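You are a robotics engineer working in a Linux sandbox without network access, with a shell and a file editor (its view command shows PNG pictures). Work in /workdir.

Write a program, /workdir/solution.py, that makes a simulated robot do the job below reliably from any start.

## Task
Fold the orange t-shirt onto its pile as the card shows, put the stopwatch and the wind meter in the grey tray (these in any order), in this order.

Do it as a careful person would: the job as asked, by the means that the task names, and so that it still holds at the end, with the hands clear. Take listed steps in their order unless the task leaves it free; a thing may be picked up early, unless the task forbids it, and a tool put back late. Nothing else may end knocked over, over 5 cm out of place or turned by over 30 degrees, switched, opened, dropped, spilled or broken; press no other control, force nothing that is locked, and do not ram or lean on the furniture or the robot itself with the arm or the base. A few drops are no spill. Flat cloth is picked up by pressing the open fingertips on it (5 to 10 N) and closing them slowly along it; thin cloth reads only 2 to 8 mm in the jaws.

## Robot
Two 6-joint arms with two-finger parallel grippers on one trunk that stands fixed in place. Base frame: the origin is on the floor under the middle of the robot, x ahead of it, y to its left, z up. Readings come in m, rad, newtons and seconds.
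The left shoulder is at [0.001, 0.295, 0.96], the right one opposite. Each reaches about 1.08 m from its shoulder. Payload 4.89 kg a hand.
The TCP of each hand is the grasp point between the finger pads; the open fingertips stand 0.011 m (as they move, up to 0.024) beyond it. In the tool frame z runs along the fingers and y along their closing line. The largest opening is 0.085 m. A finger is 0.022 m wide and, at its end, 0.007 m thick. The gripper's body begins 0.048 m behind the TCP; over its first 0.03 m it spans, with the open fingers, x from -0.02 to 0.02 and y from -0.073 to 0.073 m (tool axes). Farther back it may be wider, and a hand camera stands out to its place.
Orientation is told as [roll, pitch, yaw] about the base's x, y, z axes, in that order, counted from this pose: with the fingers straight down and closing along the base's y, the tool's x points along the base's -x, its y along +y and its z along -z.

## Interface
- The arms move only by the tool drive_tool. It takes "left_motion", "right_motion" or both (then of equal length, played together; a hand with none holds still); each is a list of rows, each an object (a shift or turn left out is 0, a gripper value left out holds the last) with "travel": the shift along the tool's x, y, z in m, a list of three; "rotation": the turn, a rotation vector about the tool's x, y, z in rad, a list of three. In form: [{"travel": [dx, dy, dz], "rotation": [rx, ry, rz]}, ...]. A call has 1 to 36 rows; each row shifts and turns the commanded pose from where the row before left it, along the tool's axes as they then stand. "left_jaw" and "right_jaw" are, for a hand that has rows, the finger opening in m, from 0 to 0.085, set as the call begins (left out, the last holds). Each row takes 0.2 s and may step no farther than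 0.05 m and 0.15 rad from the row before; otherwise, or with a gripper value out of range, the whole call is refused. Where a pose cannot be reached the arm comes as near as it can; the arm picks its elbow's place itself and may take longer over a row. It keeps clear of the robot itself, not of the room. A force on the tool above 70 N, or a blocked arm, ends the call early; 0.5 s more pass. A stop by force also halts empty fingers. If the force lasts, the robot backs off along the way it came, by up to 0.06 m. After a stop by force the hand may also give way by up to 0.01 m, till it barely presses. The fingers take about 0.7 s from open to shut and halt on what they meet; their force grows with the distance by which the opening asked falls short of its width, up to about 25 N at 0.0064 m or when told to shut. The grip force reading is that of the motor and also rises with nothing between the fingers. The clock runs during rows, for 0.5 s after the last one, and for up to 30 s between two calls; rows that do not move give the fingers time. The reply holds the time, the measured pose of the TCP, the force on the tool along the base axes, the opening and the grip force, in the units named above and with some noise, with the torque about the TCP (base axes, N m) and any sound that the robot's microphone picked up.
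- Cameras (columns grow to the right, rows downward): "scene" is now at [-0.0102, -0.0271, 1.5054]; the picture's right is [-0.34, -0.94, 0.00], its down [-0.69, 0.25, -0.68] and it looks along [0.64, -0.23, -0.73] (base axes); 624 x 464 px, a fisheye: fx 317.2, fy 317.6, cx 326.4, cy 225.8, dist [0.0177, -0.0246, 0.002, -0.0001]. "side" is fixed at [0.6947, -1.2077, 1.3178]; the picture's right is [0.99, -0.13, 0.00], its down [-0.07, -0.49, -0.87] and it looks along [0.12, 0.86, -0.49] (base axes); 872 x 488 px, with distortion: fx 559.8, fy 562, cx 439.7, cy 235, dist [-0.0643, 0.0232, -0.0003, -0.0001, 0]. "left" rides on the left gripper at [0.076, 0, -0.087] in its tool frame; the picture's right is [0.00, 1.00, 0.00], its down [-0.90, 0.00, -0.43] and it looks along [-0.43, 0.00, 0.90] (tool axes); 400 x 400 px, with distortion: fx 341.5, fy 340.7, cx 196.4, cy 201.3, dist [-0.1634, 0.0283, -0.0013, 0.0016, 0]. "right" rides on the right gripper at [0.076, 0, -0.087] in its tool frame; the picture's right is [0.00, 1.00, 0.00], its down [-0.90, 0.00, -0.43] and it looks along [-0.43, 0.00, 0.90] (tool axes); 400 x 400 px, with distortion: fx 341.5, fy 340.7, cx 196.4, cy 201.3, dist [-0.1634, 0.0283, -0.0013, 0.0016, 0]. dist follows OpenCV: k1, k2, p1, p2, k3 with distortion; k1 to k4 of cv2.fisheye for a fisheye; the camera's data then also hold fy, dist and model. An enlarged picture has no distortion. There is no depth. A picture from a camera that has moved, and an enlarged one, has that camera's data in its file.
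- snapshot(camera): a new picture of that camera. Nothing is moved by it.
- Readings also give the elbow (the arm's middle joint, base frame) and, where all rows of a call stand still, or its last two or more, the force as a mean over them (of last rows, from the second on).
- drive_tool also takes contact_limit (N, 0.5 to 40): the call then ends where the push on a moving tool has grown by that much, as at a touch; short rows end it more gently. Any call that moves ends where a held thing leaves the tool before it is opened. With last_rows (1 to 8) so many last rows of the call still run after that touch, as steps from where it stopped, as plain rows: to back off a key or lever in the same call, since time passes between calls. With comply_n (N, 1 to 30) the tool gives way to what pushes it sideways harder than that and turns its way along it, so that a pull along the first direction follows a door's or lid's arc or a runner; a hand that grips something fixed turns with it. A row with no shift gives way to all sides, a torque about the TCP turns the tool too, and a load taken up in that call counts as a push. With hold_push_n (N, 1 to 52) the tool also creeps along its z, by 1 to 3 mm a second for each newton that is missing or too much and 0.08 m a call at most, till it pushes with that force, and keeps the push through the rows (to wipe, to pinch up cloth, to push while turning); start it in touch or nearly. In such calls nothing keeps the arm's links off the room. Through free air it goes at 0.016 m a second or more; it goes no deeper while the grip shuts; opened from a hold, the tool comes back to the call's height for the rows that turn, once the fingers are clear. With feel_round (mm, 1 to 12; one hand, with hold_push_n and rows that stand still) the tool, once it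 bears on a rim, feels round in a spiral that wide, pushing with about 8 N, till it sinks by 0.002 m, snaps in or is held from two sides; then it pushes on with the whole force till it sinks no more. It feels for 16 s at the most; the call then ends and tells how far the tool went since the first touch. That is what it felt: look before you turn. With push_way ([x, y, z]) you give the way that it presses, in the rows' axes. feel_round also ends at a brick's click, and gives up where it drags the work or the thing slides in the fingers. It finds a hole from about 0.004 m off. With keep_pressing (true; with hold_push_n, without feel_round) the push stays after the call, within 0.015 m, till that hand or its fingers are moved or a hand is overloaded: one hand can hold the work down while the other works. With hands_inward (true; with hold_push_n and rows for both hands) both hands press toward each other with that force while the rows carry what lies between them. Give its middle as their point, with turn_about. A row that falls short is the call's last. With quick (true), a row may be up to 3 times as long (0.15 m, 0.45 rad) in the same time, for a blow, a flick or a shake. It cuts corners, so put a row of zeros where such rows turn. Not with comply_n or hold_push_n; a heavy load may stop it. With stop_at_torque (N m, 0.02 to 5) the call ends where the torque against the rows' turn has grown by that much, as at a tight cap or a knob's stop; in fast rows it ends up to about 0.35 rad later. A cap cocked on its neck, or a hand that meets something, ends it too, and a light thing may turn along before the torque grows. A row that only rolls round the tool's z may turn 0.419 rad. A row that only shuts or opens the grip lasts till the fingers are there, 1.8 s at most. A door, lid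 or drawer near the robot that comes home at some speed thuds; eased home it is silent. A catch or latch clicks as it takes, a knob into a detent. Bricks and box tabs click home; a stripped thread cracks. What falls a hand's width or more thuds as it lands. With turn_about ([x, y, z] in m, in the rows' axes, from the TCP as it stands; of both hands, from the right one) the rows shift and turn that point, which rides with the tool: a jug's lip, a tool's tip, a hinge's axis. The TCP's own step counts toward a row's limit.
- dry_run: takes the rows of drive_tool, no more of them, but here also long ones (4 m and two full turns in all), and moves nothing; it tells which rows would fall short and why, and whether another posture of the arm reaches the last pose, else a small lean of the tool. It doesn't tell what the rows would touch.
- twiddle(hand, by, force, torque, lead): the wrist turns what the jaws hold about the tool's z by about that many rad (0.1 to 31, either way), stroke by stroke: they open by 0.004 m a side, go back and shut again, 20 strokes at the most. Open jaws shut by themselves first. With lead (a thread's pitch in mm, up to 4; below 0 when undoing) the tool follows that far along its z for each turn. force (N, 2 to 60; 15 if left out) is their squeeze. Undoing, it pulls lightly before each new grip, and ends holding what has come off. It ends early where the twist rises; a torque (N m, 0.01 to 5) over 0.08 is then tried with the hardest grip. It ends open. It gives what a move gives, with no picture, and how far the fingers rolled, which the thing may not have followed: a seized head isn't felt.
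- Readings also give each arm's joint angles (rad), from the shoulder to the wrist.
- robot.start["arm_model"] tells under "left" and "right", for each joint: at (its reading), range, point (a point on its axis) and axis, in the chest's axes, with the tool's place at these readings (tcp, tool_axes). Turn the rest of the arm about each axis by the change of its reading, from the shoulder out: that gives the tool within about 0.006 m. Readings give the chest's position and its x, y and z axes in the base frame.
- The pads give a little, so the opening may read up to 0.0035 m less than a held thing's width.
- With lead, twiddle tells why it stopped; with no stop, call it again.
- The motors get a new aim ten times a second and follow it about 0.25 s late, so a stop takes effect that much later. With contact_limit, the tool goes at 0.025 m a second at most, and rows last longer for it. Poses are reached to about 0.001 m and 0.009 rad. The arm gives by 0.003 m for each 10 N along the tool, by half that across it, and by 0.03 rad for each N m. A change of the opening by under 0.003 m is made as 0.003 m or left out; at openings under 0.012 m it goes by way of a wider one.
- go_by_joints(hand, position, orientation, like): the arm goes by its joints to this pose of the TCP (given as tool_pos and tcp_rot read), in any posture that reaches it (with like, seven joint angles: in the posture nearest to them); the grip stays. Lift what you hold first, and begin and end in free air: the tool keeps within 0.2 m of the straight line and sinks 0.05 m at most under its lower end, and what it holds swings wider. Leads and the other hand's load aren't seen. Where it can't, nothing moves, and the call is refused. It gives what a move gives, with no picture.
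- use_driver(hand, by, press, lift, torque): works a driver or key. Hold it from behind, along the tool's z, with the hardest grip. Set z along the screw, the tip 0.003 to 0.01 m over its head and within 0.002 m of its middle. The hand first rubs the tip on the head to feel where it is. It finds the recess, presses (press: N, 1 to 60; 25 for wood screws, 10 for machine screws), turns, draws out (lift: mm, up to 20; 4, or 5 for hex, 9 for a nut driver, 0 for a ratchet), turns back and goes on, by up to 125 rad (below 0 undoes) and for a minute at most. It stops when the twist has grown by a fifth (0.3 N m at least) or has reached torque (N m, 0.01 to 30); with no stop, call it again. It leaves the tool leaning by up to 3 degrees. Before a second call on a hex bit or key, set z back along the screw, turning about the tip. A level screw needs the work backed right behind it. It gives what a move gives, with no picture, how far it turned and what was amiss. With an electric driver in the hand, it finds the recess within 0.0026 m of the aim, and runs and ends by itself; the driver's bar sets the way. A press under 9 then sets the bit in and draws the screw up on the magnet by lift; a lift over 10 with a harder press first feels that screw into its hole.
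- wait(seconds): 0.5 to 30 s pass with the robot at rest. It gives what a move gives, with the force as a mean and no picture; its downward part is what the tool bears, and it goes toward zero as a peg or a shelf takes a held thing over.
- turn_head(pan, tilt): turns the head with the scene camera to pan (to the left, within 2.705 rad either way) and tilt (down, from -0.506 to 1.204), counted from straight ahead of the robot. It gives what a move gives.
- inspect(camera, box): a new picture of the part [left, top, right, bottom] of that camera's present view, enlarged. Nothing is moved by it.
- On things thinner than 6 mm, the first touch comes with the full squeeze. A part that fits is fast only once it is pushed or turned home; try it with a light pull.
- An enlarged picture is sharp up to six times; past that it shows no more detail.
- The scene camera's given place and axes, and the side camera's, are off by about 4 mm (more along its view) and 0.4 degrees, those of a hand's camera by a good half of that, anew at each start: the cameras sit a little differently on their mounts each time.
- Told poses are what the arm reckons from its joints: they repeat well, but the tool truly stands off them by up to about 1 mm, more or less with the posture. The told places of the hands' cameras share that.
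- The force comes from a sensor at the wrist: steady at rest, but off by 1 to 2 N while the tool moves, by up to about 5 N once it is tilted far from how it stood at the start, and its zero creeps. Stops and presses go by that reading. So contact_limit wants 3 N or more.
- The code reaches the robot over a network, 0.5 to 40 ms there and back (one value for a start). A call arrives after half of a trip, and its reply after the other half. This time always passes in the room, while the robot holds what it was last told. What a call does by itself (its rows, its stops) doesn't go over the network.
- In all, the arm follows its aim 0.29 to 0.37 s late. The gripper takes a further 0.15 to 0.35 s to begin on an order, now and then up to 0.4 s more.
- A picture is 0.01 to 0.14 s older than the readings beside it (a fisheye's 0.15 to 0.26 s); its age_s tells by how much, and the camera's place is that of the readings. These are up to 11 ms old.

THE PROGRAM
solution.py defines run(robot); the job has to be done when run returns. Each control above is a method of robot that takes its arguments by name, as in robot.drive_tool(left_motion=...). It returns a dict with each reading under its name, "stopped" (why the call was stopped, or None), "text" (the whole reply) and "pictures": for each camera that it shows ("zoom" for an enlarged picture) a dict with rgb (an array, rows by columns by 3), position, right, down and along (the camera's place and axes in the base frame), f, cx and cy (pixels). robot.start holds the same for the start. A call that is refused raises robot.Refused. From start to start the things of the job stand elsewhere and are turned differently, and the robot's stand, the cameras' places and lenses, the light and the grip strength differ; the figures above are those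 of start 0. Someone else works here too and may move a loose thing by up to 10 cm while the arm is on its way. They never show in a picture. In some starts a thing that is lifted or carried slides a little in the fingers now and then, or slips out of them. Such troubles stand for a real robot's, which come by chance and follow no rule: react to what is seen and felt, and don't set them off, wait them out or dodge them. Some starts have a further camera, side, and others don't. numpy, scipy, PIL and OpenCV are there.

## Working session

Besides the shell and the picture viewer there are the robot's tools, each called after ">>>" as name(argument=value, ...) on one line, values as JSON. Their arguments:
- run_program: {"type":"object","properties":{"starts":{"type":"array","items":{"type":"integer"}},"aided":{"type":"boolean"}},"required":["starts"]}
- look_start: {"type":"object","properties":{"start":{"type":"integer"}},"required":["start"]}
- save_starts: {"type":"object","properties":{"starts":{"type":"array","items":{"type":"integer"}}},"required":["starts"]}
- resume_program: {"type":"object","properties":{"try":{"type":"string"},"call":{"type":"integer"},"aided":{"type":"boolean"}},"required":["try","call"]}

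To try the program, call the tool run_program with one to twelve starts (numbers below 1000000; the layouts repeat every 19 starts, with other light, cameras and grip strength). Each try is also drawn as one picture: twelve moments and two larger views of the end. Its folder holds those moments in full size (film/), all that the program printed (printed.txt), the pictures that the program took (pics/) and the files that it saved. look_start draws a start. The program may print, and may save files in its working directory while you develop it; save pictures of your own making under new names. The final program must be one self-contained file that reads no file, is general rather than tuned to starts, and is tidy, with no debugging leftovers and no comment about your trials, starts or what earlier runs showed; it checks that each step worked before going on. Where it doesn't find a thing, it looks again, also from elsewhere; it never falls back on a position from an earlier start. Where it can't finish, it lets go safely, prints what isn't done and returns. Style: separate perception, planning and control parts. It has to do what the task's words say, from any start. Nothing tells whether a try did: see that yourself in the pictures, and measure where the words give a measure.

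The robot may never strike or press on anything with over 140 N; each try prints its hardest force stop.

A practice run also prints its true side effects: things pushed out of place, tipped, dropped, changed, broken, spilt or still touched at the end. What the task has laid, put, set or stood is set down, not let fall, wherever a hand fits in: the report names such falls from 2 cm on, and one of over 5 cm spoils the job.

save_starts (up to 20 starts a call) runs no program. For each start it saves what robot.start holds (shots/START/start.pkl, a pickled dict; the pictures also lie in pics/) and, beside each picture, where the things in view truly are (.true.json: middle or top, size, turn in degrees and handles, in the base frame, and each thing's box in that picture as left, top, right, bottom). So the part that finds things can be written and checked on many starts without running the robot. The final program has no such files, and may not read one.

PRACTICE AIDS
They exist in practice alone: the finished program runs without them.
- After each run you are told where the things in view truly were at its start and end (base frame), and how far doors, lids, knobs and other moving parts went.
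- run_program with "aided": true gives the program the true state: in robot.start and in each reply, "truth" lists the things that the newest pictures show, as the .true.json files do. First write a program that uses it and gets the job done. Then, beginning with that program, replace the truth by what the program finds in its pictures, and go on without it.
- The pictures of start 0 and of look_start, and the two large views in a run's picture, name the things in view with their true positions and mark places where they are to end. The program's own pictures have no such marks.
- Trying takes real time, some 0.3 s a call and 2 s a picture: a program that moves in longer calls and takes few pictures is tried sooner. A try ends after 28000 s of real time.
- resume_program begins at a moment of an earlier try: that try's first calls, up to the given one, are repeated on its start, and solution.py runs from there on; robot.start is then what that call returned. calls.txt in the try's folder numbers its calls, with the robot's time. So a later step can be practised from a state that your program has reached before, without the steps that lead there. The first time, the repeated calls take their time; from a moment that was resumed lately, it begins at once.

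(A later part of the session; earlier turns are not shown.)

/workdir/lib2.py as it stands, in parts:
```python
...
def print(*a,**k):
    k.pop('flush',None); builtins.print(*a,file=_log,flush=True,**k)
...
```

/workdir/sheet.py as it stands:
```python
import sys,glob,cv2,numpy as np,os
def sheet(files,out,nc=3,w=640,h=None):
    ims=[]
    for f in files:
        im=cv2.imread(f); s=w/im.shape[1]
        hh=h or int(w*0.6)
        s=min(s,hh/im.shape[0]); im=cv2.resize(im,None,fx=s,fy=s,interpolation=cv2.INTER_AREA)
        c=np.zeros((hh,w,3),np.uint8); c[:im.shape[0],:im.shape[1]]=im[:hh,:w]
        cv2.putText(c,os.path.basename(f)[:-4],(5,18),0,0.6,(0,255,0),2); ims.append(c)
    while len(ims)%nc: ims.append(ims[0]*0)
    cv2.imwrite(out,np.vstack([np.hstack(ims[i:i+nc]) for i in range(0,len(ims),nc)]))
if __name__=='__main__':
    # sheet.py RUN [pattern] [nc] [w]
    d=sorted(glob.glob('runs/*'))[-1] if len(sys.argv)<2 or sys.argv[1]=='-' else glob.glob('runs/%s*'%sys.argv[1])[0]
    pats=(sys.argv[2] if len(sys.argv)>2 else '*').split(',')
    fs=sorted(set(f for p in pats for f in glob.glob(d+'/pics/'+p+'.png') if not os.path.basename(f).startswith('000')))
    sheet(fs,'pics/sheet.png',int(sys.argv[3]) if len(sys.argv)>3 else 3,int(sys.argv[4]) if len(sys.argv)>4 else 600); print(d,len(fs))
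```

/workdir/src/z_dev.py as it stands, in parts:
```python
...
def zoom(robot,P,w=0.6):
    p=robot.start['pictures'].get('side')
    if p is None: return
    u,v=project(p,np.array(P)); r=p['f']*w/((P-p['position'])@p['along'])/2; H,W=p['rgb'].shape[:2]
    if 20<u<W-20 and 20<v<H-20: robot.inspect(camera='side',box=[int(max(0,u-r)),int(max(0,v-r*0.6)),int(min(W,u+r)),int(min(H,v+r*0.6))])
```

>>> run_program(starts=[0,1,2,3,9,5,4,17,6,13,11,8], aided=true)

```text
start 0: the program ran to its end; ended at 120 s after 41 calls; force stops 0; side effects: none; picture: runs/012_start0/film.png
truly, at the start (base frame, m): orange t-shirt middle [0.869, -0.23, 0.742], its own corners (two of the hem, then the upper outer ends) [[0.609, -0.047, 0.742], [0.609, -0.412, 0.743], [0.996, -0.504, 0.743], [0.996, 0.045, 0.743]], the middle of its top edge [1.093, -0.23, 0.742], 100% lying open; stopwatch middle [0.806, -0.457, 0.749], turned -58.0 degrees; grey tray top [0.738, 0.119, 0.744], turned -106.0 degrees; wind meter middle [0.794, -0.681, 0.749], turned 108.0 degrees; open day tray middle [0.738, 0.119, 0.752], turned -106.0 degrees; folded orange t-shirt middle [0.97, 0.178, 0.771], turned -89.0 degrees
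truly, at the end (base frame, m): orange t-shirt middle [0.973, 0.21, 0.799], its own corners (two of the hem, then the upper outer ends) [[1.014, 0.228, 0.783], [1.021, 0.161, 0.783], [1.011, 0.276, 0.812], [1.039, 0.154, 0.806]], the middle of its top edge [1.041, 0.223, 0.783], 21% lying open; stopwatch middle [0.806, -0.457, 0.749], turned -58.0 degrees; grey tray top [0.738, 0.119, 0.744], turned -106.0 degrees; wind meter middle [0.794, -0.681, 0.749], turned 108.0 degrees; folded orange t-shirt middle [0.97, 0.178, 0.771], turned -89.0 degrees; folded orange t-shirt middle [0.978, 0.182, 0.75], turned -91.0 degrees; open day tray middle [0.738, 0.119, 0.752], turned -106.0 degrees; blue tool box middle [1.281, 0.202, 0.855], turned 65.0 degrees; swash plate middle [0.995, 0.355, 0.749], turned -90.0 degrees; blue tool box lid middle [1.273, 0.205, 1.01], turned to -0.0 degrees (shut 0.0, open 100.0); bearing block middle [0.925, 0.385, 0.746], turned -90.0 degrees; folding card middle [1.238, -0.259, 0.788], turned -94.0 degrees; rotor head middle [1.08, 0.42, 0.755], turned -90.0 degrees; shaft collar middle [0.99, 0.435, 0.747], turned -90.0 degrees
truly, parts that move: blue tool box lid turns from 0 (shut) to 100 (open) degrees: -0 at the start, -0 to -0 on the way, -0 at the end; blue tool box latch turns from 0 (shut) to 80 (open) degrees: -0 at the start, -0 to -0 on the way, -0 at the end

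start 1: the program ran to its end; ended at 120 s after 41 calls; force stops 0; side effects: none; picture: runs/012_start1/film.png
truly, at the start (base frame, m): orange t-shirt middle [0.869, -0.23, 0.742], its own corners (two of the hem, then the upper outer ends) [[0.609, -0.047, 0.742], [0.609, -0.412, 0.743], [0.996, -0.504, 0.743], [0.996, 0.045, 0.743]], the middle of its top edge [1.093, -0.23, 0.742], 100% lying open; stopwatch middle [0.835, -0.533, 0.749], turned -12.0 degrees; grey tray top [0.694, 0.09, 0.744], turned -89.0 degrees; wind meter middle [0.733, -0.642, 0.749], turned -81.0 degrees; open day tray middle [0.694, 0.09, 0.752], turned -89.0 degrees
truly, at the end (base frame, m): orange t-shirt middle [0.972, 0.178, 0.797], its own corners (two of the hem, then the upper outer ends) [[1.052, 0.197, 0.786], [1.04, 0.107, 0.791], [1.025, 0.22, 0.809], [1.035, 0.124, 0.79]], the middle of its top edge [1.055, 0.177, 0.783], 24% lying open; stopwatch middle [0.835, -0.533, 0.749], turned -12.0 degrees; grey tray top [0.694, 0.09, 0.744], turned -89.0 degrees; wind meter middle [0.733, -0.642, 0.749], turned -81.0 degrees; folded orange t-shirt middle [0.97, 0.178, 0.771], turned -89.0 degrees; folded orange t-shirt middle [0.978, 0.182, 0.75], turned -91.0 degrees; open day tray middle [0.694, 0.09, 0.752], turned -89.0 degrees; blue tool box middle [1.281, 0.202, 0.855], turned 65.0 degrees; swash plate middle [0.995, 0.355, 0.749], turned -90.0 degrees; blue tool box lid middle [1.273, 0.205, 1.01], turned to -0.0 degrees (shut 0.0, open 100.0); bearing block middle [0.925, 0.385, 0.746], turned -90.0 degrees; folding card middle [1.235, -0.285, 0.788], turned -86.0 degrees; shaft collar middle [0.99, 0.435, 0.747], turned -90.0 degrees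; rotor head middle [1.08, 0.42, 0.755], turned -90.0 degrees
truly, parts that move: blue tool box lid turns from 0 (shut) to 100 (open) degrees: -0 at the start, -0 to -0 on the way, -0 at the end

start 2: the program ran to its end; ended at 121 s after 41 calls; force stops 0; side effects: none; picture: runs/012_start2/film.png
truly, at the start (base frame, m): orange t-shirt middle [0.869, -0.23, 0.742], its own corners (two of the hem, then the upper outer ends) [[0.609, -0.047, 0.742], [0.609, -0.412, 0.743], [0.996, -0.504, 0.743], [0.996, 0.045, 0.743]], the middle of its top edge [1.093, -0.23, 0.742], 100% lying open; stopwatch middle [0.724, -0.572, 0.749], turned -121.0 degrees; grey tray top [0.717, 0.093, 0.744], turned -94.0 degrees; wind meter middle [0.878, -0.605, 0.749], turned 12.0 degrees; open day tray middle [0.717, 0.093, 0.752], turned -94.0 degrees; folded orange t-shirt middle [0.97, 0.178, 0.771], turned -89.0 degrees; folded orange t-shirt middle [0.978, 0.182, 0.75], turned -91.0 degrees
truly, at the end (base frame, m): orange t-shirt middle [0.971, 0.181, 0.799], its own corners (two of the hem, then the upper outer ends) [[1.009, 0.239, 0.783], [1.019, 0.094, 0.809], [1.037, 0.199, 0.798], [1.013, 0.171, 0.786]], the middle of its top edge [1.015, 0.187, 0.783], 22% lying open; stopwatch middle [0.724, -0.572, 0.749], turned -121.0 degrees; grey tray top [0.717, 0.093, 0.744], turned -94.0 degrees; wind meter middle [0.878, -0.605, 0.749], turned 12.0 degrees; folded orange t-shirt middle [0.97, 0.178, 0.771], turned -89.0 degrees; folded orange t-shirt middle [0.978, 0.182, 0.75], turned -91.0 degrees; open day tray middle [0.717, 0.093, 0.752], turned -94.0 degrees; folding card middle [1.242, -0.16, 0.788], turned -92.0 degrees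; blue tool box middle [1.281, 0.202, 0.855], turned 65.0 degrees; swash plate middle [0.995, 0.355, 0.749], turned -90.0 degrees; blue tool box lid middle [1.273, 0.205, 1.01], turned to -0.0 degrees (shut 0.0, open 100.0); bearing block middle [0.925, 0.385, 0.746], turned -90.0 degrees; rotor head middle [1.08, 0.42, 0.755], turned -90.0 degrees
truly, parts that move: blue tool box lid turns from 0 (shut) to 100 (open) degrees: -0 at the start, -0 to -0 on the way, -0 at the end; blue tool box latch turns from 0 (shut) to 80 (open) degrees: -0 at the start, -0 to -0 on the way, -0 at the end

start 3: the program ran to its end; ended at 127 s after 48 calls; force stops 0; side effects: none; picture: runs/012_start3/film.png
truly, at the start (base frame, m): orange t-shirt middle [0.869, -0.23, 0.742], its own corners (two of the hem, then the upper outer ends) [[0.609, -0.047, 0.742], [0.609, -0.412, 0.743], [0.996, -0.504, 0.743], [0.996, 0.045, 0.743]], the middle of its top edge [1.093, -0.23, 0.742], 100% lying open; stopwatch middle [0.833, -0.492, 0.749], turned -64.0 degrees; grey tray top [0.709, 0.115, 0.744], turned -72.0 degrees; wind meter middle [0.894, -0.649, 0.749], turned 110.0 degrees; open day tray middle [0.709, 0.115, 0.752], turned -72.0 degrees
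truly, at the end (base frame, m): orange t-shirt middle [0.969, 0.183, 0.795], its own corners (two of the hem, then the upper outer ends) [[1.014, 0.184, 0.783], [1.059, 0.097, 0.783], [1.017, 0.241, 0.815], [1.044, 0.134, 0.793]], the middle of its top edge [1.059, 0.182, 0.783], 25% lying open; stopwatch middle [0.833, -0.492, 0.749], turned -64.0 degrees; grey tray top [0.709, 0.115, 0.744], turned -72.0 degrees; wind meter middle [0.894, -0.649, 0.749], turned 110.0 degrees; folded orange t-shirt middle [0.97, 0.152, 0.771], turned -88.0 degrees; folded orange t-shirt middle [0.979, 0.19, 0.75], turned -92.0 degrees; swash plate middle [0.995, 0.355, 0.749], turned -90.0 degrees; bearing block middle [0.925, 0.385, 0.746], turned -90.0 degrees; blue tool box lid middle [1.273, 0.205, 1.01], turned to -0.0 degrees (shut 0.0, open 100.0); shaft collar middle [0.99, 0.435, 0.747], turned -90.0 degrees; rotor head middle [1.08, 0.42, 0.755], turned -90.0 degrees; open day tray middle [0.709, 0.115, 0.752], turned -72.0 degrees; blue tool box middle [1.281, 0.202, 0.855], turned 65.0 degrees; spare receiver pack middle [0.19, -0.67, 0.74], turned 5.0 degrees
truly, parts that move: blue tool box lid turns from 0 (shut) to 100 (open) degrees: -0 at the start, -0 to -0 on the way, -0 at the end; blue tool box latch turns from 0 (shut) to 80 (open) degrees: -0 at the start, -0 to -0 on the way, -0 at the end

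start 9: the program ran to its end; ended at 126 s after 48 calls; force stops 0; side effects: none; picture: runs/012_start9/film.png
truly, at the start (base frame, m): orange t-shirt middle [0.869, -0.23, 0.742], its own corners (two of the hem, then the upper outer ends) [[0.609, -0.048, 0.742], [0.609, -0.412, 0.743], [0.996, -0.504, 0.743], [0.996, 0.044, 0.743]], the middle of its top edge [1.093, -0.23, 0.742], 100% lying open; stopwatch middle [0.87, -0.603, 0.749], turned -178.0 degrees; grey tray top [0.737, 0.119, 0.744], turned -91.0 degrees; wind meter middle [0.698, -0.548, 0.749], turned -177.0 degrees; open day tray middle [0.737, 0.119, 0.752], turned -91.0 degrees; folded orange t-shirt middle [0.97, 0.177, 0.771], turned -89.0 degrees; folded orange t-shirt middle [0.978, 0.182, 0.75], turned -91.0 degrees
truly, at the end (base frame, m): orange t-shirt middle [0.968, 0.18, 0.792], its own corners (two of the hem, then the upper outer ends) [[1.054, 0.196, 0.79], [1.052, 0.119, 0.789], [1.03, 0.231, 0.81], [1.042, 0.14, 0.789]], the middle of its top edge [1.1, 0.209, 0.781], 26% lying open; stopwatch middle [0.87, -0.603, 0.749], turned -178.0 degrees; grey tray top [0.737, 0.119, 0.744], turned -91.0 degrees; wind meter middle [0.698, -0.548, 0.749], turned -177.0 degrees; folded orange t-shirt middle [0.969, 0.218, 0.771], turned -91.0 degrees; folded orange t-shirt middle [0.981, 0.217, 0.75], turned -94.0 degrees; swash plate middle [0.995, 0.355, 0.749], turned -90.0 degrees; bearing block middle [0.925, 0.385, 0.746], turned -90.0 degrees; blue tool box lid middle [1.273, 0.205, 1.01], turned to -0.0 degrees (shut 0.0, open 100.0); shaft collar middle [0.99, 0.435, 0.747], turned -90.0 degrees; open day tray middle [0.737, 0.119, 0.752], turned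 -91.0 degrees; rotor head middle [1.08, 0.42, 0.755], turned -90.0 degrees; blue tool box middle [1.281, 0.202, 0.855], turned 65.0 degrees; spare receiver pack middle [0.19, -0.67, 0.74], turned 5.0 degrees
truly, parts that move: blue tool box lid turns from 0 (shut) to 100 (open) degrees: -0 at the start, -0 to -0 on the way, -0 at the end

start 5: the program ran to its end; ended at 115 s after 43 calls; force stops 0; side effects: none; picture: runs/012_start5/film.png
truly, at the start (base frame, m): orange t-shirt middle [0.869, -0.23, 0.742], its own corners (two of the hem, then the upper outer ends) [[0.609, -0.047, 0.742], [0.609, -0.412, 0.743], [0.996, -0.504, 0.743], [0.996, 0.045, 0.743]], the middle of its top edge [1.093, -0.23, 0.742], 100% lying open; stopwatch middle [0.789, -0.478, 0.749], turned 99.0 degrees; grey tray top [0.712, 0.105, 0.744], turned -83.0 degrees; wind meter middle [0.916, -0.598, 0.749], turned 175.0 degrees; open day tray middle [0.712, 0.105, 0.752], turned -83.0 degrees
truly, at the end (base frame, m): orange t-shirt middle [0.967, 0.18, 0.795], its own corners (two of the hem, then the upper outer ends) [[1.056, 0.242, 0.783], [1.071, 0.146, 0.786], [1.026, 0.174, 0.786], [1.037, 0.166, 0.795]], the middle of its top edge [1.092, 0.192, 0.784], 27% lying open; stopwatch middle [0.789, -0.478, 0.749], turned 99.0 degrees; grey tray top [0.712, 0.105, 0.744], turned -83.0 degrees; wind meter middle [0.916, -0.598, 0.749], turned 175.0 degrees; folded orange t-shirt middle [0.97, 0.178, 0.771], turned -89.0 degrees; folded orange t-shirt middle [0.979, 0.182, 0.75], turned -91.0 degrees; swash plate middle [0.995, 0.355, 0.749], turned -90.0 degrees; bearing block middle [0.925, 0.385, 0.746], turned -90.0 degrees; blue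 tool box lid middle [1.273, 0.205, 1.01], turned to -0.0 degrees (shut 0.0, open 100.0); shaft collar middle [0.99, 0.435, 0.747], turned -90.0 degrees; rotor head middle [1.08, 0.42, 0.755], turned -90.0 degrees; open day tray middle [0.712, 0.105, 0.752], turned -83.0 degrees; blue tool box middle [1.281, 0.202, 0.855], turned 65.0 degrees; spare receiver pack middle [0.19, -0.67, 0.74], turned 5.0 degrees
truly, parts that move: blue tool box lid turns from 0 (shut) to 100 (open) degrees: -0 at the start, -0 to -0 on the way, -0 at the end; blue tool box latch turns from 0 (shut) to 80 (open) degrees: -0 at the start, -0 to -0 on the way, -0 at the end

start 4: the program ran to its end; ended at 106 s after 40 calls; force stops 0; side effects: none; picture: runs/012_start4/film.png
truly, at the start (base frame, m): orange t-shirt middle [0.869, -0.28, 0.742], its own corners (two of the hem, then the upper outer ends) [[0.609, -0.097, 0.742], [0.61, -0.462, 0.743], [0.996, -0.554, 0.743], [0.996, -0.005, 0.743]], the middle of its top edge [1.093, -0.28, 0.742], 100% lying open; stopwatch middle [0.759, -0.508, 0.749], turned -118.0 degrees; grey tray top [0.698, 0.044, 0.744], turned -93.0 degrees; wind meter middle [0.833, -0.644, 0.749], turned 173.0 degrees; open day tray middle [0.698, 0.044, 0.752], turned -93.0 degrees
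truly, at the end (base frame, m): orange t-shirt middle [0.977, 0.138, 0.8], its own corners (two of the hem, then the upper outer ends) [[1.046, 0.205, 0.783], [1.046, 0.086, 0.783], [1.018, 0.163, 0.789], [1.037, 0.113, 0.81]], the middle of its top edge [1.047, 0.134, 0.784], 22% lying open; stopwatch middle [0.759, -0.508, 0.749], turned -118.0 degrees; grey tray top [0.698, 0.044, 0.744], turned -93.0 degrees; wind meter middle [0.833, -0.644, 0.749], turned 173.0 degrees; folded orange t-shirt middle [0.97, 0.128, 0.771], turned -89.0 degrees; folded orange t-shirt middle [0.978, 0.132, 0.75], turned -91.0 degrees; open day tray middle [0.698, 0.044, 0.752], turned -93.0 degrees; folding card middle [1.231, -0.228, 0.788], turned -91.0 degrees; blue tool box middle [1.281, 0.152, 0.855], turned 65.0 degrees; swash plate middle [0.995, 0.305, 0.749], turned -90.0 degrees; blue tool box lid middle [1.273, 0.155, 1.01], turned to -0.0 degrees (shut 0.0, open 100.0); bearing block middle [0.925, 0.335, 0.746], turned -90.0 degrees; rotor head middle [1.08, 0.37, 0.755], turned -90.0 degrees
truly, parts that move: blue tool box lid turns from 0 (shut) to 100 (open) degrees: -0 at the start, -0 to -0 on the way, -0 at the end; blue tool box latch turns from 0 (shut) to 80 (open) degrees: -0 at the start, -0 to -0 on the way, -0 at the end

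start 17: the program ran to its end; ended at 119 s after 47 calls; force stops 0; side effects: none; picture: runs/012_start17/film.png
truly, at the start (base frame, m): orange t-shirt middle [0.869, -0.33, 0.742], its own corners (two of the hem, then the upper outer ends) [[0.609, -0.147, 0.742], [0.61, -0.512, 0.743], [0.996, -0.604, 0.743], [0.996, -0.055, 0.743]], the middle of its top edge [1.093, -0.33, 0.742], 100% lying open; stopwatch middle [0.831, -0.614, 0.749], turned -75.0 degrees; grey tray top [0.708, 0.016, 0.744], turned -85.0 degrees; wind meter middle [0.847, -0.721, 0.749], turned 128.0 degrees; open day tray middle [0.708, 0.016, 0.752], turned -85.0 degrees
truly, at the end (base frame, m): orange t-shirt middle [0.967, 0.084, 0.788], its own corners (two of the hem, then the upper outer ends) [[1.021, 0.198, 0.757], [1.083, -0.049, 0.794], [1.074, 0.069, 0.782], [1.041, 0.16, 0.773]], the middle of its top edge [1.087, 0.11, 0.783], 33% lying open; stopwatch middle [0.831, -0.614, 0.749], turned -75.0 degrees; grey tray top [0.708, 0.016, 0.744], turned -85.0 degrees; wind meter middle [0.847, -0.721, 0.749], turned 128.0 degrees; folded orange t-shirt middle [0.988, 0.042, 0.771], turned -91.0 degrees; folded orange t-shirt middle [0.985, 0.092, 0.75], turned -93.0 degrees; swash plate middle [0.995, 0.255, 0.749], turned -90.0 degrees; bearing block middle [0.925, 0.285, 0.746], turned -90.0 degrees; open day tray middle [0.708, 0.016, 0.752], turned -85.0 degrees; blue tool box lid middle [1.273, 0.105, 1.01], turned to -0.0 degrees (shut 0.0, open 100.0); shaft collar middle [0.99, 0.335, 0.747], turned -90.0 degrees; rotor head middle [1.08, 0.32, 0.755], turned -90.0 degrees; blue tool box middle [1.281, 0.102, 0.855], turned 65.0 degrees
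truly, parts that move: blue tool box lid turns from 0 (shut) to 100 (open) degrees: -0 at the start, -0 to -0 on the way, -0 at the end

start 6: the program ran to its end; ended at 112 s after 41 calls; force stops 0; side effects: none; picture: runs/012_start6/film.png
truly, at the start (base frame, m): orange t-shirt middle [0.869, -0.33, 0.742], its own corners (two of the hem, then the upper outer ends) [[0.609, -0.147, 0.742], [0.61, -0.512, 0.743], [0.996, -0.604, 0.743], [0.996, -0.055, 0.743]], the middle of its top edge [1.093, -0.33, 0.742], 100% lying open; stopwatch middle [0.822, -0.599, 0.749], turned -54.0 degrees; grey tray top [0.715, -0.002, 0.744], turned -88.0 degrees; wind meter middle [0.693, -0.597, 0.749], turned 92.0 degrees; open day tray middle [0.715, -0.002, 0.752], turned -88.0 degrees; folded orange t-shirt middle [0.97, 0.078, 0.771], turned -89.0 degrees; folded orange t-shirt middle [0.978, 0.082, 0.75], turned -91.0 degrees
truly, at the end (base frame, m): orange t-shirt middle [0.97, 0.077, 0.799], its own corners (two of the hem, then the upper outer ends) [[1.006, 0.194, 0.769], [1.003, -0.012, 0.785], [1.004, 0.108, 0.786], [1.021, 0.13, 0.782]], the middle of its top edge [1.023, 0.06, 0.784], 24% lying open; stopwatch middle [0.822, -0.599, 0.749], turned -54.0 degrees; grey tray top [0.714, -0.048, 0.744], turned -88.0 degrees; wind meter middle [0.693, -0.597, 0.749], turned 92.0 degrees; folded orange t-shirt middle [0.97, 0.078, 0.771], turned -89.0 degrees; folded orange t-shirt middle [0.978, 0.082, 0.75], turned -91.0 degrees; open day tray middle [0.714, -0.048, 0.752], turned -88.0 degrees; blue tool box middle [1.281, 0.102, 0.855], turned 65.0 degrees; swash plate middle [0.995, 0.255, 0.749], turned -90.0 degrees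; folding card middle [1.248, -0.303, 0.788], turned -87.0 degrees; blue tool box lid middle [1.273, 0.105, 1.01], turned to -0.0 degrees (shut 0.0, open 100.0); bearing block middle [0.925, 0.285, 0.746], turned -90.0 degrees; shaft collar middle [0.99, 0.335, 0.747], turned -90.0 degrees; rotor head middle [1.08, 0.32, 0.755], turned -90.0 degrees
truly, parts that move: blue tool box lid turns from 0 (shut) to 100 (open) degrees: -0 at the start, -0 to -0 on the way, -0 at the end; blue tool box latch turns from 0 (shut) to 80 (open) degrees: -0 at the start, -0 to -0 on the way, -0 at the end

start 13: the program ran to its end; ended at 146 s after 52 calls; force stops 0; side effects: none; picture: runs/012_start13/film.png
truly, at the start (base frame, m): orange t-shirt middle [0.742, 0.487, 0.742], its own corners (two of the hem, then the upper outer ends) [[0.429, 0.433, 0.742], [0.687, 0.175, 0.743], [1.026, 0.383, 0.743], [0.637, 0.771, 0.743]], the middle of its top edge [0.9, 0.646, 0.742], 100% lying open; stopwatch middle [0.875, 0.29, 0.749], turned -65.0 degrees; grey tray top [0.398, 0.585, 0.744], turned -43.0 degrees; wind meter middle [0.992, 0.259, 0.749], turned 40.0 degrees; open day tray middle [0.398, 0.585, 0.752], turned -43.0 degrees; spare receiver pack middle [0.573, -0.304, 0.74], turned 50.0 degrees
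truly, at the end (base frame, m): orange t-shirt middle [0.529, 0.85, 0.79], its own corners (two of the hem, then the upper outer ends) [[0.518, 0.941, 0.78], [0.694, 0.78, 0.764], [0.64, 0.847, 0.791], [0.563, 0.941, 0.789]], the middle of its top edge [0.606, 0.921, 0.783], 34% lying open; stopwatch middle [0.223, 0.706, 0.749], turned -102.0 degrees; grey tray top [0.398, 0.585, 0.744], turned -43.0 degrees; wind meter middle [0.992, 0.259, 0.749], turned 40.0 degrees; blue tool box lid middle [0.72, 1.08, 1.01], turned to -0.0 degrees (shut 0.0, open 100.0); folded orange t-shirt middle [0.555, 0.828, 0.771], turned -48.0 degrees; folded orange t-shirt middle [0.524, 0.861, 0.75], turned -46.0 degrees; blue tool box middle [0.728, 1.083, 0.855], turned 110.0 degrees; swash plate middle [0.417, 0.99, 0.749], turned -45.0 degrees; bearing block middle [0.346, 0.962, 0.746], turned -45.0 degrees; rotor head middle [0.431, 1.096, 0.755], turned -45.0 degrees; shaft collar middle [0.357, 1.043, 0.747], turned -45.0 degrees; spare servo pack middle [0.481, -0.396, 0.74], turned 39.0 degrees; open day tray middle [0.398, 0.585, 0.752], turned -43.0 degrees
truly, parts that move: blue tool box lid turns from 0 (shut) to 100 (open) degrees: -0 at the start, -0 to -0 on the way, -0 at the end

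start 11: the program ran to its end; ended at 155 s after 53 calls; force stops 0; side effects: none; picture: runs/012_start11/film.png
truly, at the start (base frame, m): orange t-shirt middle [0.706, 0.523, 0.742], its own corners (two of the hem, then the upper outer ends) [[0.394, 0.468, 0.742], [0.652, 0.21, 0.743], [0.99, 0.418, 0.743], [0.602, 0.806, 0.743]], the middle of its top edge [0.865, 0.681, 0.742], 100% lying open; stopwatch middle [0.982, 0.229, 0.749], turned 21.0 degrees; grey tray top [0.347, 0.62, 0.744], turned -45.0 degrees; wind meter middle [0.889, 0.19, 0.749], turned -137.0 degrees; open day tray middle [0.347, 0.62, 0.752], turned -45.0 degrees; spare servo pack middle [0.445, -0.361, 0.74], turned 39.0 degrees; spare receiver pack middle [0.537, -0.269, 0.74], turned 50.0 degrees; folded orange t-shirt middle [0.49, 0.882, 0.771], turned -44.0 degrees; folded orange t-shirt middle [0.493, 0.891, 0.75], turned -46.0 degrees
truly, at the end (base frame, m): orange t-shirt middle [0.49, 0.894, 0.791], its own corners (two of the hem, then the upper outer ends) [[0.473, 1.006, 0.77], [0.643, 0.843, 0.747], [0.625, 0.901, 0.783], [0.525, 0.935, 0.787]], the middle of its top edge [0.555, 0.992, 0.778], 35% lying open; stopwatch middle [0.982, 0.229, 0.749], turned 21.0 degrees; grey tray top [0.347, 0.62, 0.744], turned -45.0 degrees; wind meter middle [0.19, 0.742, 0.749], turned -135.0 degrees; blue tool box lid middle [0.685, 1.116, 1.01], turned to -0.0 degrees (shut 0.0, open 100.0); folded orange t-shirt middle [0.498, 0.879, 0.771], turned -46.0 degrees; folded orange t-shirt middle [0.487, 0.895, 0.75], turned -46.0 degrees; blue tool box middle [0.692, 1.119, 0.855], turned 110.0 degrees; swash plate middle [0.382, 1.025, 0.749], turned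 -45.0 degrees; bearing block middle [0.311, 0.997, 0.746], turned -45.0 degrees; rotor head middle [0.396, 1.131, 0.755], turned -45.0 degrees; blue tool box latch middle [0.747, 1.23, 0.977], turned to -0.0 degrees (shut 0.0, open 80.0); shaft collar middle [0.322, 1.078, 0.747], turned -45.0 degrees; open day tray middle [0.347, 0.62, 0.752], turned -45.0 degrees
truly, parts that move: blue tool box lid turns from 0 (shut) to 100 (open) degrees: -0 at the start, -0 to -0 on the way, -0 at the end; blue tool box latch turns from 0 (shut) to 80 (open) degrees: -0 at the start, -0 to -0 on the way, -0 at the end

start 8: the program ran to its end; ended at 143 s after 54 calls; force stops 0; side effects: none; picture: runs/012_start8/film.png
truly, at the start (base frame, m): orange t-shirt middle [0.706, 0.523, 0.742], its own corners (two of the hem, then the upper outer ends) [[0.394, 0.468, 0.742], [0.652, 0.21, 0.743], [0.99, 0.418, 0.743], [0.602, 0.806, 0.743]], the middle of its top edge [0.865, 0.681, 0.742], 100% lying open; stopwatch middle [0.801, 0.263, 0.749], turned -46.0 degrees; grey tray top [0.351, 0.669, 0.744], turned -49.0 degrees; wind meter middle [0.847, 0.154, 0.749], turned 101.0 degrees; spare servo pack middle [0.445, -0.361, 0.74], turned 39.0 degrees; open day tray middle [0.351, 0.669, 0.752], turned -49.0 degrees; spare receiver pack middle [0.537, -0.269, 0.74], turned 50.0 degrees; folded orange t-shirt middle [0.49, 0.882, 0.771], turned -44.0 degrees
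truly, at the end (base frame, m): orange t-shirt middle [0.49, 0.886, 0.787], its own corners (two of the hem, then the upper outer ends) [[0.486, 0.998, 0.791], [0.6, 0.895, 0.749], [0.517, 0.946, 0.788], [0.539, 0.97, 0.782]], the middle of its top edge [0.591, 0.967, 0.775], 30% lying open; stopwatch middle [0.258, 0.809, 0.749], turned -79.0 degrees; grey tray top [0.351, 0.669, 0.744], turned -49.0 degrees; wind meter middle [0.19, 0.74, 0.749], turned 45.0 degrees; blue tool box lid middle [0.685, 1.116, 1.01], turned to -0.0 degrees (shut 0.0, open 100.0); folded orange t-shirt middle [0.462, 0.922, 0.771], turned -52.0 degrees; folded orange t-shirt middle [0.465, 0.917, 0.75], turned -45.0 degrees; blue tool box middle [0.692, 1.119, 0.855], turned 110.0 degrees; swash plate middle [0.381, 1.026, 0.749], turned -44.0 degrees; bearing block middle [0.311, 0.997, 0.746], turned -45.0 degrees; rotor head middle [0.396, 1.131, 0.755], turned -45.0 degrees; open day tray middle [0.351, 0.669, 0.752], turned -49.0 degrees; shaft collar middle [0.322, 1.078, 0.747], turned -45.0 degrees
truly, parts that move: blue tool box lid turns from 0 (shut) to 100 (open) degrees: -0 at the start, -0 to -0 on the way, -0 at the end
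```

```bash
cd /workdir; for k in 0 1 2 3 9 5 4 17 6 13 11 8; do grep -E "^([0-9]+ |PACKET|SLID|PILED|GRIP|Trouble|[A-Za-z]*Error)" runs/012_start$k/log.txt | cut -c1-60 | tr '\n' ';'; echo; grep -E "stopped'|short" runs/012_start$k/log.txt | sed 's/F\[[^]]*\]//g' | cut -c1-200; done
python3 -c "
from sheet import sheet
import glob,os
fs=[]
for k in (0,1,2,3,9,5,4,17,6,13,11,8):
    m=sorted(glob.glob('runs/012_start%d/m_*.png'%k)); fs+=[m[1],m[-1]]
sheet(fs,'/tmp/s.png',6,320,320)"
```

```text
0 (-1, 0.19, 0.04, 'T2', 0.008);PACKET L 0.247 W 0.192 [0.005 0.   ] turn -1.0 [(-0.096, 0.0;GRIP  [0.008, 0.0067];PILED L 0.213 W 0.228 [0.015 0.018] turn 0.0 [(-0.11, 0.091);
1 (-1, 0.205, 0.04, 'T2', 0.016);PACKET L 0.265 W 0.204 [ 0.007 -0.01 ] turn 3.2 [(-0.087, 0.;GRIP  [0.0041, 0.0053];PILED L 0.224 W 0.203 [ 0.009 -0.   ] turn -0.5 [(-0.091, 0.;
2 (-1, 0.22, 0.04, 'T2', 0.008);PACKET L 0.263 W 0.219 [0.002 0.005] turn -2.0 [(-0.104, 0.0;GRIP  [0.0053, 0.0055];PILED L 0.212 W 0.223 [0.01  0.008] turn -4.5 [(-0.105, 0.08;
3 (-1, 0.19, 0.1, 'T1', 0.1);PACKET L 0.253 W 0.199 [-0.001  0.002] turn -0.8 [(-0.097, 0;SLID  L 0.247 W 0.198 [ 0.    -0.001] turn 0.0 [(-0.098, 0.0;GRIP  [0.0064];PILED L 0.240 W 0.219 [ 0.009 -0.007] turn 0.0 [(-0.107, 0.1;
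9 (-1, 0.205, 0.1, 'T1', 0.08);PACKET L 0.262 W 0.203 [0.001 0.009] turn -2.5 [(-0.103, 0.0;SLID  L 0.256 W 0.203 [-0.002  0.   ] turn 0.0 [(-0.104, 0.0;GRIP  [0.0047];PILED L 0.227 W 0.215 [0.014 0.026] turn 0.5 [(-0.118, 0.103;
5 (1, 0.205, 0.04, 'T1', 0.1);PACKET L 0.252 W 0.208 [0.002 0.006] turn -0.5 [(-0.105, 0.0;SLID  L 0.245 W 0.205 [ 0.001 -0.002] turn -0.5 [(-0.104, 0.;GRIP  [0.008];PILED L 0.239 W 0.212 [ 0.006 -0.008] turn 2.5 [(-0.105, 0.0;
4 (1, 0.205, 0.04, 'T2', 0.003);PACKET L 0.250 W 0.203 [0.002 0.003] turn -2.5 [(-0.101, 0.0;GRIP  [0.0067, 0.004];PILED L 0.224 W 0.217 [0.009 0.014] turn -1.7 [(-0.104, 0.09;
17 (1, 0.22, 0.1, 'T1', 0.12);PACKET L 0.261 W 0.253 [0.016 0.027] turn -15.8 [(-0.124, 0.;SLID  L 0.258 W 0.263 [-0.01   0.009] turn -6.2 [(-0.129, 0.;GRIP  [0.0072];PILED L 0.250 W 0.263 [0.007 0.006] turn -1.0 [(-0.124, 0.10;
6 (1, 0.205, 0.1, 'T2', 0.012);PACKET L 0.254 W 0.224 [0.002 0.012] turn -0.5 [(-0.112, 0.0;GRIP  [0.0055, 0.0044];PILED L 0.209 W 0.224 [0.015 0.007] turn -3.3 [(-0.107, 0.09;
13 (1, 0.205, 0.04, 'T1', 0.1);PACKET L 0.257 W 0.243 [ 0.002 -0.001] turn -1.0 [(-0.101, 0;SLID  L 0.257 W 0.248 [-0.007 -0.01 ] turn 3.5 [(-0.101, 0.1;GRIP  [0.0048];PILED L 0.231 W 0.270 [ 0.018 -0.042] turn 15.8 [(-0.1, 0.12;
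11 (1, 0.22, 0.04, 'T1', 0.12);PACKET L 0.260 W 0.241 [-0.   -0.01] turn -0.3 [(-0.096, 0.1;SLID  L 0.261 W 0.250 [-0.005 -0.005] turn -2.0 [(-0.094, 0.;GRIP  [0.0066];PILED L 0.247 W 0.263 [0.01  0.004] turn 0.0 [(-0.112, 0.111;
8 (1, 0.212, 0.1, 'T1', 0.08);PACKET L 0.267 W 0.228 [-0.003  0.007] turn -3.3 [(-0.111, 0;SLID  L 0.266 W 0.229 [-0.001 -0.008] turn 1.7 [(-0.111, 0.0;GRIP  [0.0066];PILED L 0.240 W 0.239 [0.013 0.029] turn -4.5 [(-0.126, 0.11;
```

View /tmp/s.png

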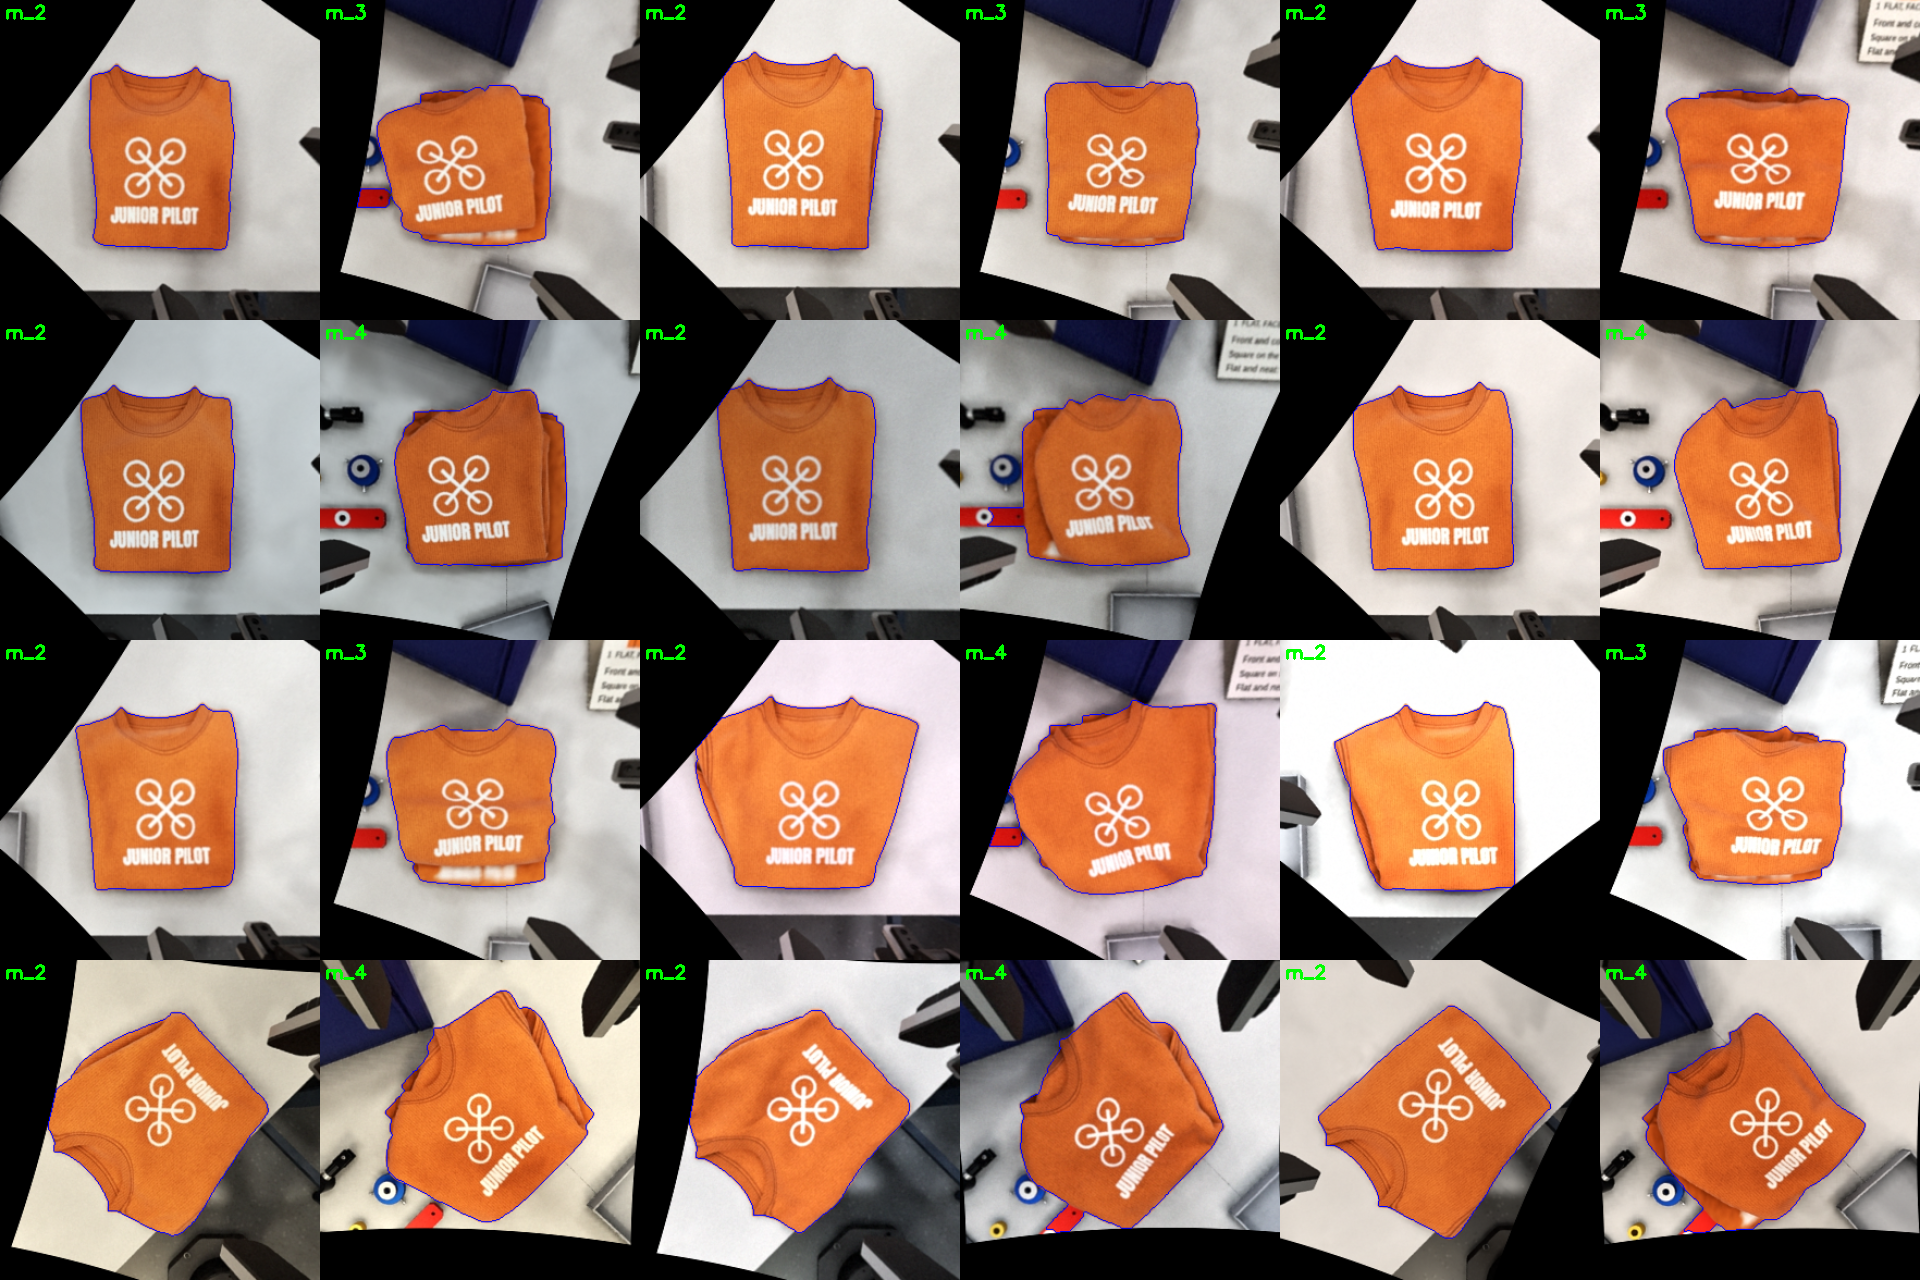

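```bash
cd /workdir; python3 -c "
from sheet import sheet
import glob,os
fs=[]
for k in (0,1,3,9,5,4):
    z=sorted(glob.glob('runs/012_start%d/pics/*zoom.png'%k)); print(k,len(z)); fs+=z[:2]+z[-2:]
sheet(fs,'/tmp/s.png',4,460,260)"
```

```text
0 4
1 4
3 5
9 5
5 5
4 4
```

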